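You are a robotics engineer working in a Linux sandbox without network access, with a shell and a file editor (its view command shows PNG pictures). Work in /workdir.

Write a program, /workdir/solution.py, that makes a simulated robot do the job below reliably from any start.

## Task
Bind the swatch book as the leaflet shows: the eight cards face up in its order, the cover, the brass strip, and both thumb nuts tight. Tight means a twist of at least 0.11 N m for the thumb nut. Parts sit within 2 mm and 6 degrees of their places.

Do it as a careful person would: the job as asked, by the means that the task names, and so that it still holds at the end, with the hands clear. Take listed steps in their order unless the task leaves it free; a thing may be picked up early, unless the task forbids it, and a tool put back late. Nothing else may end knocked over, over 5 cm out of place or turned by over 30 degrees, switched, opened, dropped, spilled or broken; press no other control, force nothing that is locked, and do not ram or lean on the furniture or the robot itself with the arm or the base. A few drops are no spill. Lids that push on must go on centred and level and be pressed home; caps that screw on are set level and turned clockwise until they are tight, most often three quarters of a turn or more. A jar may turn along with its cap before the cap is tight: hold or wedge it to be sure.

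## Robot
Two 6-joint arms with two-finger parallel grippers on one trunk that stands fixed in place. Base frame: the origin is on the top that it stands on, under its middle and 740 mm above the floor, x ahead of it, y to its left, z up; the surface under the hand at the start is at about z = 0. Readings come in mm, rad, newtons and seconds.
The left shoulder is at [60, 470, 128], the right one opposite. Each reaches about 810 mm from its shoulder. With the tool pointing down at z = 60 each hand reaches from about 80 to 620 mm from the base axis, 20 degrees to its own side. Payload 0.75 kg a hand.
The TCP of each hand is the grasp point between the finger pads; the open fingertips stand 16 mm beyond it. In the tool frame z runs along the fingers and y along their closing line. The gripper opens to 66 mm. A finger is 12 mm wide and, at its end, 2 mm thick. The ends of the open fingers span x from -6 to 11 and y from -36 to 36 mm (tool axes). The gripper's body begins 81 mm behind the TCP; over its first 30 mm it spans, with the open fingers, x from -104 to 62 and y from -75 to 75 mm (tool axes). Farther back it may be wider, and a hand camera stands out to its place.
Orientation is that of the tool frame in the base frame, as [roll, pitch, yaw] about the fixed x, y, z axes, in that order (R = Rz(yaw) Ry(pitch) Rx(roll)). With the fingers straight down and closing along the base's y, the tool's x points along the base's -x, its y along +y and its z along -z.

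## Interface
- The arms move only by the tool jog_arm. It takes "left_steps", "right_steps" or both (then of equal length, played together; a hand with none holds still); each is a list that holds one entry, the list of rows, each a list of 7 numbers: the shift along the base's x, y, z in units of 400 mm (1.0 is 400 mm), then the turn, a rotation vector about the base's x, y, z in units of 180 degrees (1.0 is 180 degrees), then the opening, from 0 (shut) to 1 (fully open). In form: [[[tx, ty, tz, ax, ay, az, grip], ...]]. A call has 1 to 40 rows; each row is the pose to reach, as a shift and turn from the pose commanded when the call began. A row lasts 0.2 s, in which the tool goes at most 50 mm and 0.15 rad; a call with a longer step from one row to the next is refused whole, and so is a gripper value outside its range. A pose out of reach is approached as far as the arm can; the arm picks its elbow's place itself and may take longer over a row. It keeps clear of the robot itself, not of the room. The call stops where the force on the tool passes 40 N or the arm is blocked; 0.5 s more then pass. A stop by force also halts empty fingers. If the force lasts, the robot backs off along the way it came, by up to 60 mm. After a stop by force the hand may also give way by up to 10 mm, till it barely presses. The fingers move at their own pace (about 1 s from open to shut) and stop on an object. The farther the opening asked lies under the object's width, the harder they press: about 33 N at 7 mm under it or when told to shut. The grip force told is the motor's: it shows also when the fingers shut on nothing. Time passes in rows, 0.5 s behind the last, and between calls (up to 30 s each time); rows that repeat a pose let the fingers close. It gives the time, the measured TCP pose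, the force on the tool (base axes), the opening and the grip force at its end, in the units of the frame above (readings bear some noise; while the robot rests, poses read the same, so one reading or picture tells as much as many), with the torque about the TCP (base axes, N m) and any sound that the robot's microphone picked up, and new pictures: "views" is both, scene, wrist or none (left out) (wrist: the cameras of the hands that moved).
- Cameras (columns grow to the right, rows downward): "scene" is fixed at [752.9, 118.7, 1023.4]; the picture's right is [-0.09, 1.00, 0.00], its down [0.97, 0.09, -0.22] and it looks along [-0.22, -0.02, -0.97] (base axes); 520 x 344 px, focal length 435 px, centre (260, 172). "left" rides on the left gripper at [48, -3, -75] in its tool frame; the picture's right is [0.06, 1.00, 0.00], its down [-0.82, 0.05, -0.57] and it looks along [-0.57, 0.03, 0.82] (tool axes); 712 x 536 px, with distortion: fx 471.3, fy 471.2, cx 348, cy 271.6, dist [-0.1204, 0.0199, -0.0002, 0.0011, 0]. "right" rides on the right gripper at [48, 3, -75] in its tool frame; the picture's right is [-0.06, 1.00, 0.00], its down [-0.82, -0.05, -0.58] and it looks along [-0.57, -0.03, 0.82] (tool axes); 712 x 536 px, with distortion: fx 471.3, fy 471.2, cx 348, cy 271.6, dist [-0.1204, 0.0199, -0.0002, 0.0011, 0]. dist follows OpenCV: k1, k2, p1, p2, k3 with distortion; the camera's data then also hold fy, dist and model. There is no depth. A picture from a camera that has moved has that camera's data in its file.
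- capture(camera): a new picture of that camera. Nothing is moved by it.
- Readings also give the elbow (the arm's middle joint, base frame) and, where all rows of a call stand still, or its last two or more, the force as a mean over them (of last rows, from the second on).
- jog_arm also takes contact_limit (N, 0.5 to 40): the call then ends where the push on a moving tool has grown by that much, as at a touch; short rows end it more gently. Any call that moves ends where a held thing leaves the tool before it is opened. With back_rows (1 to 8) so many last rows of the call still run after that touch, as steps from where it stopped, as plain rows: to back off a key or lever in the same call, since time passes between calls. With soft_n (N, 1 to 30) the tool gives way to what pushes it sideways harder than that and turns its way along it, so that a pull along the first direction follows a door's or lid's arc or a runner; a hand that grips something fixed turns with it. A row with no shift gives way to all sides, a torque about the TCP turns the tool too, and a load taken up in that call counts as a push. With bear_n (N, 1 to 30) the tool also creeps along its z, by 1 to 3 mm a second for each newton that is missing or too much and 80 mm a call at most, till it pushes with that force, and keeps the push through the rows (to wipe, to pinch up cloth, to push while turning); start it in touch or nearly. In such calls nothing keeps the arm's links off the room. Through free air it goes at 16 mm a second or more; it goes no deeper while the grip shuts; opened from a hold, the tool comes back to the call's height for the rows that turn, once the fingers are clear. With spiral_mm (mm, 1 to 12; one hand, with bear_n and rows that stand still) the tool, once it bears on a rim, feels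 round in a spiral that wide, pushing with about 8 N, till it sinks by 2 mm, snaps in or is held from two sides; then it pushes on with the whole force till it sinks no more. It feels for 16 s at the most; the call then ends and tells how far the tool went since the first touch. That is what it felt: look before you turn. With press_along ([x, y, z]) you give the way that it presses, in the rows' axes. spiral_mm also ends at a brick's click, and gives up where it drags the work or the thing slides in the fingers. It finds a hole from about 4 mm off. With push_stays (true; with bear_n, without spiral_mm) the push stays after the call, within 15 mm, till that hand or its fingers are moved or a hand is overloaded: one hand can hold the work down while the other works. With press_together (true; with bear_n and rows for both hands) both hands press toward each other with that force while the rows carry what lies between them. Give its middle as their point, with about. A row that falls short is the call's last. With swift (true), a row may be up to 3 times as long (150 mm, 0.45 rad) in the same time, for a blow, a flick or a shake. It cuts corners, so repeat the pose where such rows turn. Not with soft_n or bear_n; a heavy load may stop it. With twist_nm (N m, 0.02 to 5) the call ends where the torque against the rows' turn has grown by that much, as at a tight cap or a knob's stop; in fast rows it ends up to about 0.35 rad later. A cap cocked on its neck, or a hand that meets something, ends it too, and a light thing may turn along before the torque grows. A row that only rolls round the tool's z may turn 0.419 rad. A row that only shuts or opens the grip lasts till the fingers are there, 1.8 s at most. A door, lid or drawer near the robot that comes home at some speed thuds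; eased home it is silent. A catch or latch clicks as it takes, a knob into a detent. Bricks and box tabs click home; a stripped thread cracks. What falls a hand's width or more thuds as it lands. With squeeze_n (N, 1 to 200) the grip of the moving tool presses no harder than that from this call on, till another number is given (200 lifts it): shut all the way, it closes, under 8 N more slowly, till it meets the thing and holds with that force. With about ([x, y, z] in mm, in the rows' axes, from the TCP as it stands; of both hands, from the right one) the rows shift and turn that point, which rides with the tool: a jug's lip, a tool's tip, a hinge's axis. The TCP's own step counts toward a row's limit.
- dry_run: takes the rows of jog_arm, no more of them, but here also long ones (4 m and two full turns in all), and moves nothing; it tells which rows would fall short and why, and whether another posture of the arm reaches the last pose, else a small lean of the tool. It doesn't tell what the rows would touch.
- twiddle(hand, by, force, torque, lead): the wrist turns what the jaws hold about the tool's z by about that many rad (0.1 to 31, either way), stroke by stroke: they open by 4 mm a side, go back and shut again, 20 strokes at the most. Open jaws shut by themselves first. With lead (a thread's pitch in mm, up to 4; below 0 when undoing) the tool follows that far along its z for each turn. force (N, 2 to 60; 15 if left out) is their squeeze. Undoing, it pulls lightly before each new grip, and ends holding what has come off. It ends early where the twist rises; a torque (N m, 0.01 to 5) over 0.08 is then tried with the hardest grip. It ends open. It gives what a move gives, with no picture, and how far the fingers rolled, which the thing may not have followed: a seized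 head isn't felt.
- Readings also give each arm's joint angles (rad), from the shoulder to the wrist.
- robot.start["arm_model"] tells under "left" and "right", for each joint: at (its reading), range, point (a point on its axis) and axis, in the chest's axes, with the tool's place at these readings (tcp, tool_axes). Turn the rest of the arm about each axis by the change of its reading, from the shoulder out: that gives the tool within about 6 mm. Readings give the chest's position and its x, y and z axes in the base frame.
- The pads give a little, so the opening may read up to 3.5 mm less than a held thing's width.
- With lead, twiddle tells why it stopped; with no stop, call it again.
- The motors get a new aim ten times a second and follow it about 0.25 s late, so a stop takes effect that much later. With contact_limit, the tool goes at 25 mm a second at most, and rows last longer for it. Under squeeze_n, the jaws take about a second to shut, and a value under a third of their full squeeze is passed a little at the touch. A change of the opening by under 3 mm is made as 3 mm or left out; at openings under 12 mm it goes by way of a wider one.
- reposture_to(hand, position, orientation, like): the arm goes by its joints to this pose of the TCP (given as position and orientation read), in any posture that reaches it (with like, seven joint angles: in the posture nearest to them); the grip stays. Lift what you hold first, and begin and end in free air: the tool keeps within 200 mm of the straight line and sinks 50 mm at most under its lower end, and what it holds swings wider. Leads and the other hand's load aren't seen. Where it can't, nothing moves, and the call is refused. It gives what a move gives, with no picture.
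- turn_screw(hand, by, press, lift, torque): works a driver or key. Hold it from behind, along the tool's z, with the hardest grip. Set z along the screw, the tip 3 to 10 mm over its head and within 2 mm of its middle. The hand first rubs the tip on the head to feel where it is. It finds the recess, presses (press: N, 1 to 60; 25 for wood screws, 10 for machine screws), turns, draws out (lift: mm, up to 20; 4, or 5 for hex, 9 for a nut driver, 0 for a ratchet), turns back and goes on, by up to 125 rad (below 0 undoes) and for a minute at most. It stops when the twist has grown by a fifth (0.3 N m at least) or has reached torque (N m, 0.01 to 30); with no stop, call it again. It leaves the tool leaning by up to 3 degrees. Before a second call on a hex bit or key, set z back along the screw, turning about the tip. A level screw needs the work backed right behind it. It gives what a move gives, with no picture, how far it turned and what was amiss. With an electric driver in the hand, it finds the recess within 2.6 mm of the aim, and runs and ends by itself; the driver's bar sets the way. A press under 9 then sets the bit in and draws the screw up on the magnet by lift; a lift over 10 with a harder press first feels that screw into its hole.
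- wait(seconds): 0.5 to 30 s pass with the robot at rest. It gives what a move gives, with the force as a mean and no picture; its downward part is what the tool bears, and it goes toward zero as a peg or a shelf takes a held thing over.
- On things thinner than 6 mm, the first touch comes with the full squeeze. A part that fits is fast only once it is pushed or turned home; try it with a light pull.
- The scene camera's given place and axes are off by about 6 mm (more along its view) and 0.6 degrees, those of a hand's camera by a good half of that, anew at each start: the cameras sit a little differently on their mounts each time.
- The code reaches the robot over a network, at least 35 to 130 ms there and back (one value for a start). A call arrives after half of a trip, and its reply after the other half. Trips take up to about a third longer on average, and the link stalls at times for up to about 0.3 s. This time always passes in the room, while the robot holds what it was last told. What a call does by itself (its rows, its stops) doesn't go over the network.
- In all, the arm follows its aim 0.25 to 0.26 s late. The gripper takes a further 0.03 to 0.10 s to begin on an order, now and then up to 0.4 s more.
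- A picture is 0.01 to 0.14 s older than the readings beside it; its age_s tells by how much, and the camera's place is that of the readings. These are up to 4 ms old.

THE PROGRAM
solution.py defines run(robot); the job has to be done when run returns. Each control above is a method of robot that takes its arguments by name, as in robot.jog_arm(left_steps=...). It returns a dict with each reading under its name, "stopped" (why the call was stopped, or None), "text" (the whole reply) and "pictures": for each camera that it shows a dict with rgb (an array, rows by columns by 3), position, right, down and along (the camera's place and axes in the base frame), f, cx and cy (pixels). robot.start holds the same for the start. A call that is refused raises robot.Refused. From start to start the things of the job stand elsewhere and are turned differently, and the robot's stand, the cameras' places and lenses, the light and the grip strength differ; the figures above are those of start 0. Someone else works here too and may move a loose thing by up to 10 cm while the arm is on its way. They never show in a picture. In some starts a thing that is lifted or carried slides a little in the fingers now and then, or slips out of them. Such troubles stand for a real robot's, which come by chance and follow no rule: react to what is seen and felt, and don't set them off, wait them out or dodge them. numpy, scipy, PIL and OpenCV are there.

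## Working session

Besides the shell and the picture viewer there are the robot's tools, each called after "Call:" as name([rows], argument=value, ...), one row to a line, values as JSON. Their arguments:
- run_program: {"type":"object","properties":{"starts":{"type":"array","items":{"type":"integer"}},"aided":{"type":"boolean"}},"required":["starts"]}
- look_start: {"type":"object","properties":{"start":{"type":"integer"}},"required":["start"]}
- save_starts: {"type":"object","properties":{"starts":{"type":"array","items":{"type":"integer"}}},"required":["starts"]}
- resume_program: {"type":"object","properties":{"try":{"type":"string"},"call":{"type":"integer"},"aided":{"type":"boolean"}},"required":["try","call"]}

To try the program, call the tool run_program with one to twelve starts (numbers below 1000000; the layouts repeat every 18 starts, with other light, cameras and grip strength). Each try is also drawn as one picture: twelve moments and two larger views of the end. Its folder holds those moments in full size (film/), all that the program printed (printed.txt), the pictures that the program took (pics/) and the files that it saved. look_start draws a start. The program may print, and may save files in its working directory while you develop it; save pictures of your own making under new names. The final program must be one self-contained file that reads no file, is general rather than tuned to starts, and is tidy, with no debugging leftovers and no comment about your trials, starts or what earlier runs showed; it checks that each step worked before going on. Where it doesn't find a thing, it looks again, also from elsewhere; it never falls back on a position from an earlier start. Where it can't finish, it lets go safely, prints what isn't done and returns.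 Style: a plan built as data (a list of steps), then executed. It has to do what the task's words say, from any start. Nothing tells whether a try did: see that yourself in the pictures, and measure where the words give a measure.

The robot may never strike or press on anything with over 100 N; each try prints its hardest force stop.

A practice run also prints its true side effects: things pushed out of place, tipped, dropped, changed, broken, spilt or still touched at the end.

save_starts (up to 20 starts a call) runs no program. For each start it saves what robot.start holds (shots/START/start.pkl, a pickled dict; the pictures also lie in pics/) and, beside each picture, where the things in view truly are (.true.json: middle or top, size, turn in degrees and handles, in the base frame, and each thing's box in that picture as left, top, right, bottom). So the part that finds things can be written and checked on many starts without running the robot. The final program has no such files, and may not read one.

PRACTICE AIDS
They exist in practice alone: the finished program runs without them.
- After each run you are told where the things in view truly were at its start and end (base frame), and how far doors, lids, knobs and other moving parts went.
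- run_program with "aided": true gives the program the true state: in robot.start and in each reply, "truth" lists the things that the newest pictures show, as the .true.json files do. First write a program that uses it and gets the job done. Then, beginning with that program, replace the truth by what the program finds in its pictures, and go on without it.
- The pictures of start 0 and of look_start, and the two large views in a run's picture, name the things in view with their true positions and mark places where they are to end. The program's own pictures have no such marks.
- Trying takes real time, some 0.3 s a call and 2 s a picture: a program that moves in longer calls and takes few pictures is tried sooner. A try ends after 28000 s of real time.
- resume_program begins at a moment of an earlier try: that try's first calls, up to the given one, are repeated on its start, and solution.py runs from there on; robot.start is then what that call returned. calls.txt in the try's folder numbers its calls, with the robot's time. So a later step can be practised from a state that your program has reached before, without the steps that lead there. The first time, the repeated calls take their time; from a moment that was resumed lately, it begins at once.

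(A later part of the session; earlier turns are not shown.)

```bash
cd /workdir/dev; cat devtools.py log.py drops.py xr.py lib.py t_plan.py
```

```text
import pickle,time,json,os
np.set_printoptions(linewidth=200,suppress=True,precision=2)
def layout():
    c,a,b=80,188,275; z=19.5
    d={'black':(-c,-a,z,0),'purple':(c,b,z,180),'blue':(-c,-b,z,180),'green':(c,a,z,0),'yellow':(c,-b,z,180),'orange':(-c,b,z,180),'red':(-c,a,z,0),'pink':(c,-a,z,180),'cover':(35,0,21,90),'strip':(108,0,21,90),'back':(-75,0,17,90)}
    return {k:shift(*v[:3])@turn('z',v[3]) for k,v in d.items()}
def draw(view,fit,im=None,s=1):
    if im is None: im=cv2.resize(view.rgb[:,:,::-1].astype(np.uint8),None,fx=s,fy=s,interpolation=cv2.INTER_CUBIC)
    if fit.edges is None: return im
    a=view.project(carry(fit.pose,fit.edges.point-fit.edges.half*.6)); b=view.project(carry(fit.pose,fit.edges.point+fit.edges.half*.6))
    for p,q,w in zip(a,b,fit.weight):
        cv2.line(im,tuple((((p+.5)*s-.5)*16).astype(int)),tuple((((q+.5)*s-.5)*16).astype(int)),(0,255,0) if w>.15 else (0,0,255),1,cv2.LINE_AA,4)
    return im
def deg(d): return np.concatenate([np.degrees(d[:3]),d[3:]])
def show(T): return np.r_[T[:3,3],Rotation.from_matrix(T[:3,:3]).as_euler('xyz',degrees=True)]

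_n=[0]; _ctx={'im':None,'tag':''}
def _flush():
    if _ctx['im'] is not None: cv2.imwrite(f"o{_n[0]:03d}.jpg",_ctx['im'],[1,80]); _ctx['im']=None
_fit=fit_edges
def fit_edges(view,edges,guess,pivot,sigma,boxes=(),reach=40):
    f=_fit(view,edges,guess,pivot,sigma,boxes,reach)
    if _ctx.get('view') is not view: _flush(); _n[0]+=1; _ctx['view']=view
    who=sys._getframe(1); w=who.f_code.co_name
    if w=='match':
        w+=' '+who.f_locals['part'].name[:6]; up=who.f_back
        if up.f_code.co_name=='locate' and len(up.f_locals['fits'])>0: return f
    _ctx['im']=draw(view,f,_ctx['im'])
    d=deg(untwist(inverse(pivot)@f.pose@inverse(guess)@pivot))
    if w not in ('<genexpr>','__init__'): print(f"  o{_n[0]} {w} r{reach} {f.found:.0f} {f.share:.2f} d",d)
    return f
import sys
def _wrap(owner,name,after=None,before=None):
    g=globals() if owner is None else None
    f=g[name] if g else getattr(owner,name)
    def w(*a,**k):
        if before: before(*a,**k)
        r=f(*a,**k)
        if after: after(r,*a,**k)
        return r
    if g: g[name]=w
    else: setattr(owner,name,w)
class Rec:
    def __init__(s,r): s.r=r; s.calls=0; s.caps=0; s.start=r.start; s.Refused=r.Refused; s.clock=0; s.truth=None
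    def __getattr__(s,k):
        def f(**kw):
            s.calls+=1; s.caps+=k=='capture'; r=getattr(s.r,k)(**kw); s.clock=r.get('clock',s.clock); s.truth=r.get('truth',s.truth)
            if r.get('stopped'): print('  STOP',k,r['stopped'])
            if k=='twiddle' or 'sound' in r or 'heard' in r.get('text',''): print('  TEXT',k,[l for l in r['text'].split('\n') if not l.startswith(('left_','right_','chest','clock','truth'))])
            return r
        return f
def _c(a): return f'[{a.robot.calls} {a.robot.clock:.0f}s]'
_wrap(Arm,'come_down',lambda r,a,g,w: print(_c(a),'come_down',a.hand,deg(gap(a.pose,g))))
_wrap(Arm,'sink',lambda r,a,g: print(_c(a),'sink',a.hand,deg(gap(a.pose,g))))
_wrap(Arm,'set_opening',lambda r,a,o,**k: o==0 and print(_c(a),'grip',a.width,r[a.hand+'_grip_force']))
_wrap(None,'off_posts',lambda r,b,p,T: sys._getframe(2).f_code.co_name in ('stroke','tighten','measure_nut') or print('     off_posts %.2f h %.1f'%r,show(inverse(b.back.pose)@T)))
_wrap(None,'next_leg',lambda l,b,p,s: print(f"== {p.name} NO LEG",show(p.pose)) if l is None else print(f"== {p.name} {'SRD'[l.kind]} {l.arm.hand} c{l.cost:.1f} lean{math.degrees(math.asin(l.grasp[2,0])):.0f} off{carry(l.grasp,[2.6,0,12])[0]:.0f} from",show(p.pose),'' if l.kind==0 else f'via {show(l.to)}'))
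_wrap(Bench,'locate_posts',lambda r,b,v,h: print('     back',show(b.back.pose)))
_wrap(Bench,'survey',lambda r,b: print('survey',[(p.name[:6],None if p.pose is None else show(p.pose)[[0,1,5]].round().tolist()) for p in b.parts if p.seat is None]))

def checkpoint(b,tag):
    _flush(); nm=lambda p: p and p.name
    st={'arms':[{k:v for k,v in vars(a).items() if k not in ('robot','chain','held')}|{'held':nm(a.held),'chain':vars(a.chain)} for a in b.arms],'parts':[(p.pose,p.seat,p.tight) for p in b.parts],'leaflet':b.leaflet}
    pickle.dump(st,open(f'cp{b.robot.calls}.pkl','wb')); print(f'CHECKPOINT {b.robot.calls} {b.robot.clock:.0f}s',tag)
def restore(robot,path):
    st=pickle.load(open(path,'rb')); b=Bench.__new__(Bench); b.robot=robot; robot.calls=int(path.split('cp')[-1][:-4])
    b.edges,b.fixtures=board_model(); b.back,b.plates=plate('back'),{n:plate(n) for n in LEAFLET_ORDER}; b.nuts=[thumb_nut('first thumb nut'),thumb_nut('second thumb nut')]
    b.parts=[b.back,*b.plates.values(),*b.nuts]; b.leaflet=st['leaflet']; b.arms=[]
    for p,(P,S,*t) in zip(b.parts,st['parts']): p.pose,p.seat,p.tight=P,S,bool(t and t[0])
    b.back.seat=np.eye(4)
    if not isinstance(b.leaflet,list): b.leaflet=[(b.leaflet@shift(-LEAFLET_SIZE[0]/2,0,-2),(*np.divide(LEAFLET_SIZE,2),6))]
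    for d in st['arms']:
        a=Arm.__new__(Arm); a.__dict__.update(d); a.robot=robot; a.chain=Chain.__new__(Chain); a.chain.__dict__.update(d['chain'])
        a.held=next((p for p in b.parts if p.name==d['held']),None); b.arms.append(a)
        if 'aim' not in d: a.aim=a.chain.forward(a.joints)
    return b
_looks=[]
def _keep(v,b,a):
    _looks.append({'n':_n[0],'cap':a.robot.caps,'hand':a.hand,'pose':v.pose,'tool':a.pose,'width':a.width,'mount':a.mount,'held':a.held and a.held.name,'grip':a.grip,'parts':{p.name:(p.pose,p.seat) for p in b.parts},'who':[sys._getframe(i).f_code.co_name for i in (2,3)]})
    pickle.dump(_looks,open('looks.pkl','wb'))
_wrap(Bench,'look',_keep)

_wrap(Arm,'roll',lambda r,a,an,c,*x,**k: r and print(_c(a),'roll %.2f'%an,r,a.width,show(a.pose)[:3]))
_wrap(None,'centre_on',lambda r,a,g: print(_c(a),'centre',deg(gap(a.pose,g))[[0,1,3,4,5]]))
_wrap(None,'measure_nut',lambda r,b,a,n,y: print(_c(a),'measure beside %.2f h %.2f'%r,show(n.pose)[:3]))
_carry_out=carry_out
def carry_out(b,step):
    checkpoint(b,step.what+' t%.0f'%(time.time()-_t0)); return _carry_out(b,step)
_wrap(None,'stand_clear',before=lambda b: checkpoint(b,'before recover'))
def _loc(r,b,a,p):
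    t=''
    if b.robot.truth and (not r or toppled(p.pose)>3):
        t=[(np.round(carry(inverse(a.board),x['centre'])).tolist(),x['yaw'],x['tilt']) for x in b.robot.truth if ('nut' if p.is_nut else p.name) in x['name']]
    if not r or t: print('  LOCATE',p.name,r,show(p.pose),'top %.0f'%toppled(p.pose),t)
    if r and _ctx['im'] is not None:
        v=_ctx['view']; e=nut_outline((inverse(p.pose)@v.pose)[:3,3]) if p.is_nut else p.edges
        for q in v.pixels(carry(p.pose,e.point)): cv2.circle(_ctx['im'],tuple(int(np.clip(x,-999,9999)) for x in q.round()),1,(255,0,255),-1)
_wrap(Bench,'locate',_loc)
_wrap(Arm,'wipe',lambda r,a,by: print(_c(a),'wiped',by,show(a.pose)))
_wrap(None,'stroke',lambda r,b,a,n,y,an,tq,pc: print(_c(a),'stroke',an,tq,r,'h %.2f'%(n.pose[2,3]-57.2)))
_wrap(Bench,'lookout',lambda r,b,a,*p: print(_c(a),'lookout',a.hand,p))
_run=run; _t0=time.time()
def run(robot):
    robot=Rec(robot); _run(robot); _flush(); print('real',time.time()-_t0,'cpu',time.process_time())
def resume(robot,path,first,recovering=False):
    b=restore(Rec(robot),path)
    if recovering: stand_clear(b); b.survey()
    for step in PLAN[first:]+[FINISH]:
        if not carry_out(b,step): break
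    _flush()
import builtins
_logf=open('log.txt','w',buffering=1)
def print(*a,**k):
    builtins.print(*a,file=_logf)
    if a and str(a[0]).startswith(('Trouble','Not done','The swatch','real')): builtins.print(*a)

# dev only: make the fingers open by chance while carrying
import random
DROP={'p':0.6,'left':None,'done':set(),'rng':None}
_jog=Arm.jog
def jog(self,steps,**o):
    fr=sys._getframe(1); names=[]
    while fr: names.append(fr.f_code.co_name); fr=fr.f_back
    if self.held is None or 'put_aside' in names or 'stand_clear' in names or names[0]=='set_opening':
        if self.held is None: DROP['left']=None
        return _jog(self,steps,**o)
    R=DROP['rng']=DROP['rng'] or random.Random(int(abs(self.robot.start['left_position'][0]*1000+self.robot.start['right_position'][1]*77)))
    if DROP['left'] is None:
        DROP['left']=(R.choice(['swing']*3+['come_down']),R.random()**0.5) if self.held.name not in DROP['done'] and R.random()<(1.0 if self.held.is_nut else DROP['p']) else ('never',0)
    where,share=DROP['left']
    if where not in names or (where=='swing' and len(steps)<4): return _jog(self,steps,**o)
    k=int(share*len(steps)); steps=steps[:k+3]; wide=min(66,self.width+8)/66
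    rows=[[*map(float,s[3:]/400),*map(float,s[:3]/math.pi),wide if i>=k else 0.0] for i,s in enumerate(steps)]
    self.note(self.robot.jog_arm(**{f"{self.hand}_steps":[rows]})); self.aim=displaced(self.aim,steps[-1])
    DROP['done'].add(self.held.name); DROP['left']=None
    print('DROPPED',self.held.name,where,show(self.pose@self.grip))
    self.opening=wide*66; self.jog=None; del self.jog
    _jog(self,[np.zeros(6)]*2); self.rise_after=True; h=self.held; self.held=None; self.rise(15); self.held=h; self.opening=0.0
    raise Setback('synthetic drop')
Arm.jog=jog
PLAN[13:]=[]

def run(robot): resume(robot,'/workdir/runs/027_start0/cp838.pkl',14)
import sys,pickle,json,time,glob,os
sys.path.insert(0,'/workdir/dev')
for f in sorted(glob.glob('/workdir/dev/p[0-9a]_*.py')): exec(compile(open(f).read(),f,'exec'))
from mont import mont
exec(open('/workdir/dev/devtools.py').read())
def looks(run):
    L=pickle.load(open(f'/workdir/runs/{run}/looks.pkl','rb')); fs=sorted(glob.glob(f'/workdir/runs/{run}/pics/*.png'),key=lambda f:int(os.path.basename(f).split('_')[0]))
    caps=max(l['cap'] for l in L); calls=[l for l in open(f'/workdir/runs/{run}/calls.txt')]
    first=os.path.basename(fs[0]).split('_')[0]; fs=[f for f in fs if not os.path.basename(f).startswith(first+'_')]
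    for l in L: l['file']=fs[l['cap']-1] if len(fs)>=l['cap'] else None
    return L
def view_of(l):
    d=json.load(open(l['file'][:-4]+'.json')); d['rgb']=cv2.imread(l['file'])[:,:,::-1]; v=View(d); v.pose=l['pose']; v.blocked=finger_mask(v,l['mount'],l['width']); return v
exec(open('/workdir/dev/lib.py').read())
class R: pass
def setup(i):
    r=R(); r.start=pickle.load(open(f'../shots/{i}/start.pkl','rb')); b=Bench(r)
    T=json.load(open(f'../shots/{i}/pics/000_scene.true.json'))['things']
    bt=[t for t in T if 'board' in t['name']][0]; B=shift(*bt['centre'][:2])
    for a in b.arms: a.board=B
    for k,P in layout().items():
        if k in b.plates: b.plates[k].pose=P
    for n,t in zip(b.nuts,[t for t in T if 'nut' in t['name']]):
        c=carry(inverse(B),t['centre']); R_=np.eye(4)
        if t['tilt']>5: R_=turn('y',t['tilt']) if c[0]>150 else turn('x',t['tilt'])
        n.pose=shift(*c)@R_@shift(z=6.5)
    return b
def desc(l,p):
    P=p.pose@l.grasp; Q=l.to@l.grasp; g=l.grasp
    return f"{l.arm.hand[0]} c{l.cost:.1f} lean{math.degrees(math.asin(g[2,0])):.0f} tilt{tilt(P):.0f} off{carry(g,[2.6,0,12])[0]:.0f} s{l.arm.stretch(P):.2f}/{l.arm.stretch(Q):.2f}"+('' if l.kind==0 else f' {"SRD"[l.kind]} via{l.to[:2,3].round()} t{toppled(l.to):.0f} ht{tilt(Q):.0f}')
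if __name__=='__main__':
  for i in sys.argv[1:]:
    b=setup(i); t0=time.time(); out=[]
    for k,p in list(b.plates.items())+[('nut',n) for n in b.nuts]:
        if k=='nut': seat=shift((-40,40)[b.nuts.index(p)],18,28+13)
        else: seat=shift(0,18 if k=='strip' else 0,b.stack_height+p.size[2])
        o=k+': '
        try:
          for _ in range(5):
            l=next_leg(b,p,seat); o+=desc(l,p)+' | '
            p.pose=l.to if (l.kind==0 or k!='nut' or toppled(l.to)>30) else shift(*l.to[:2,3],22.5)
            if l.kind==0: break
        except AttributeError as e: o+='no hand'
        p.seat=seat; out.append(o)
    print(i,f'{time.time()-t0:.1f}s'); print('   '+'\n   '.join(out if os.environ.get('V') else [o for o in out if (o[:3] in ('nut',) and 'via' in o) or 'no hand' in o or ' D ' in o]))
```

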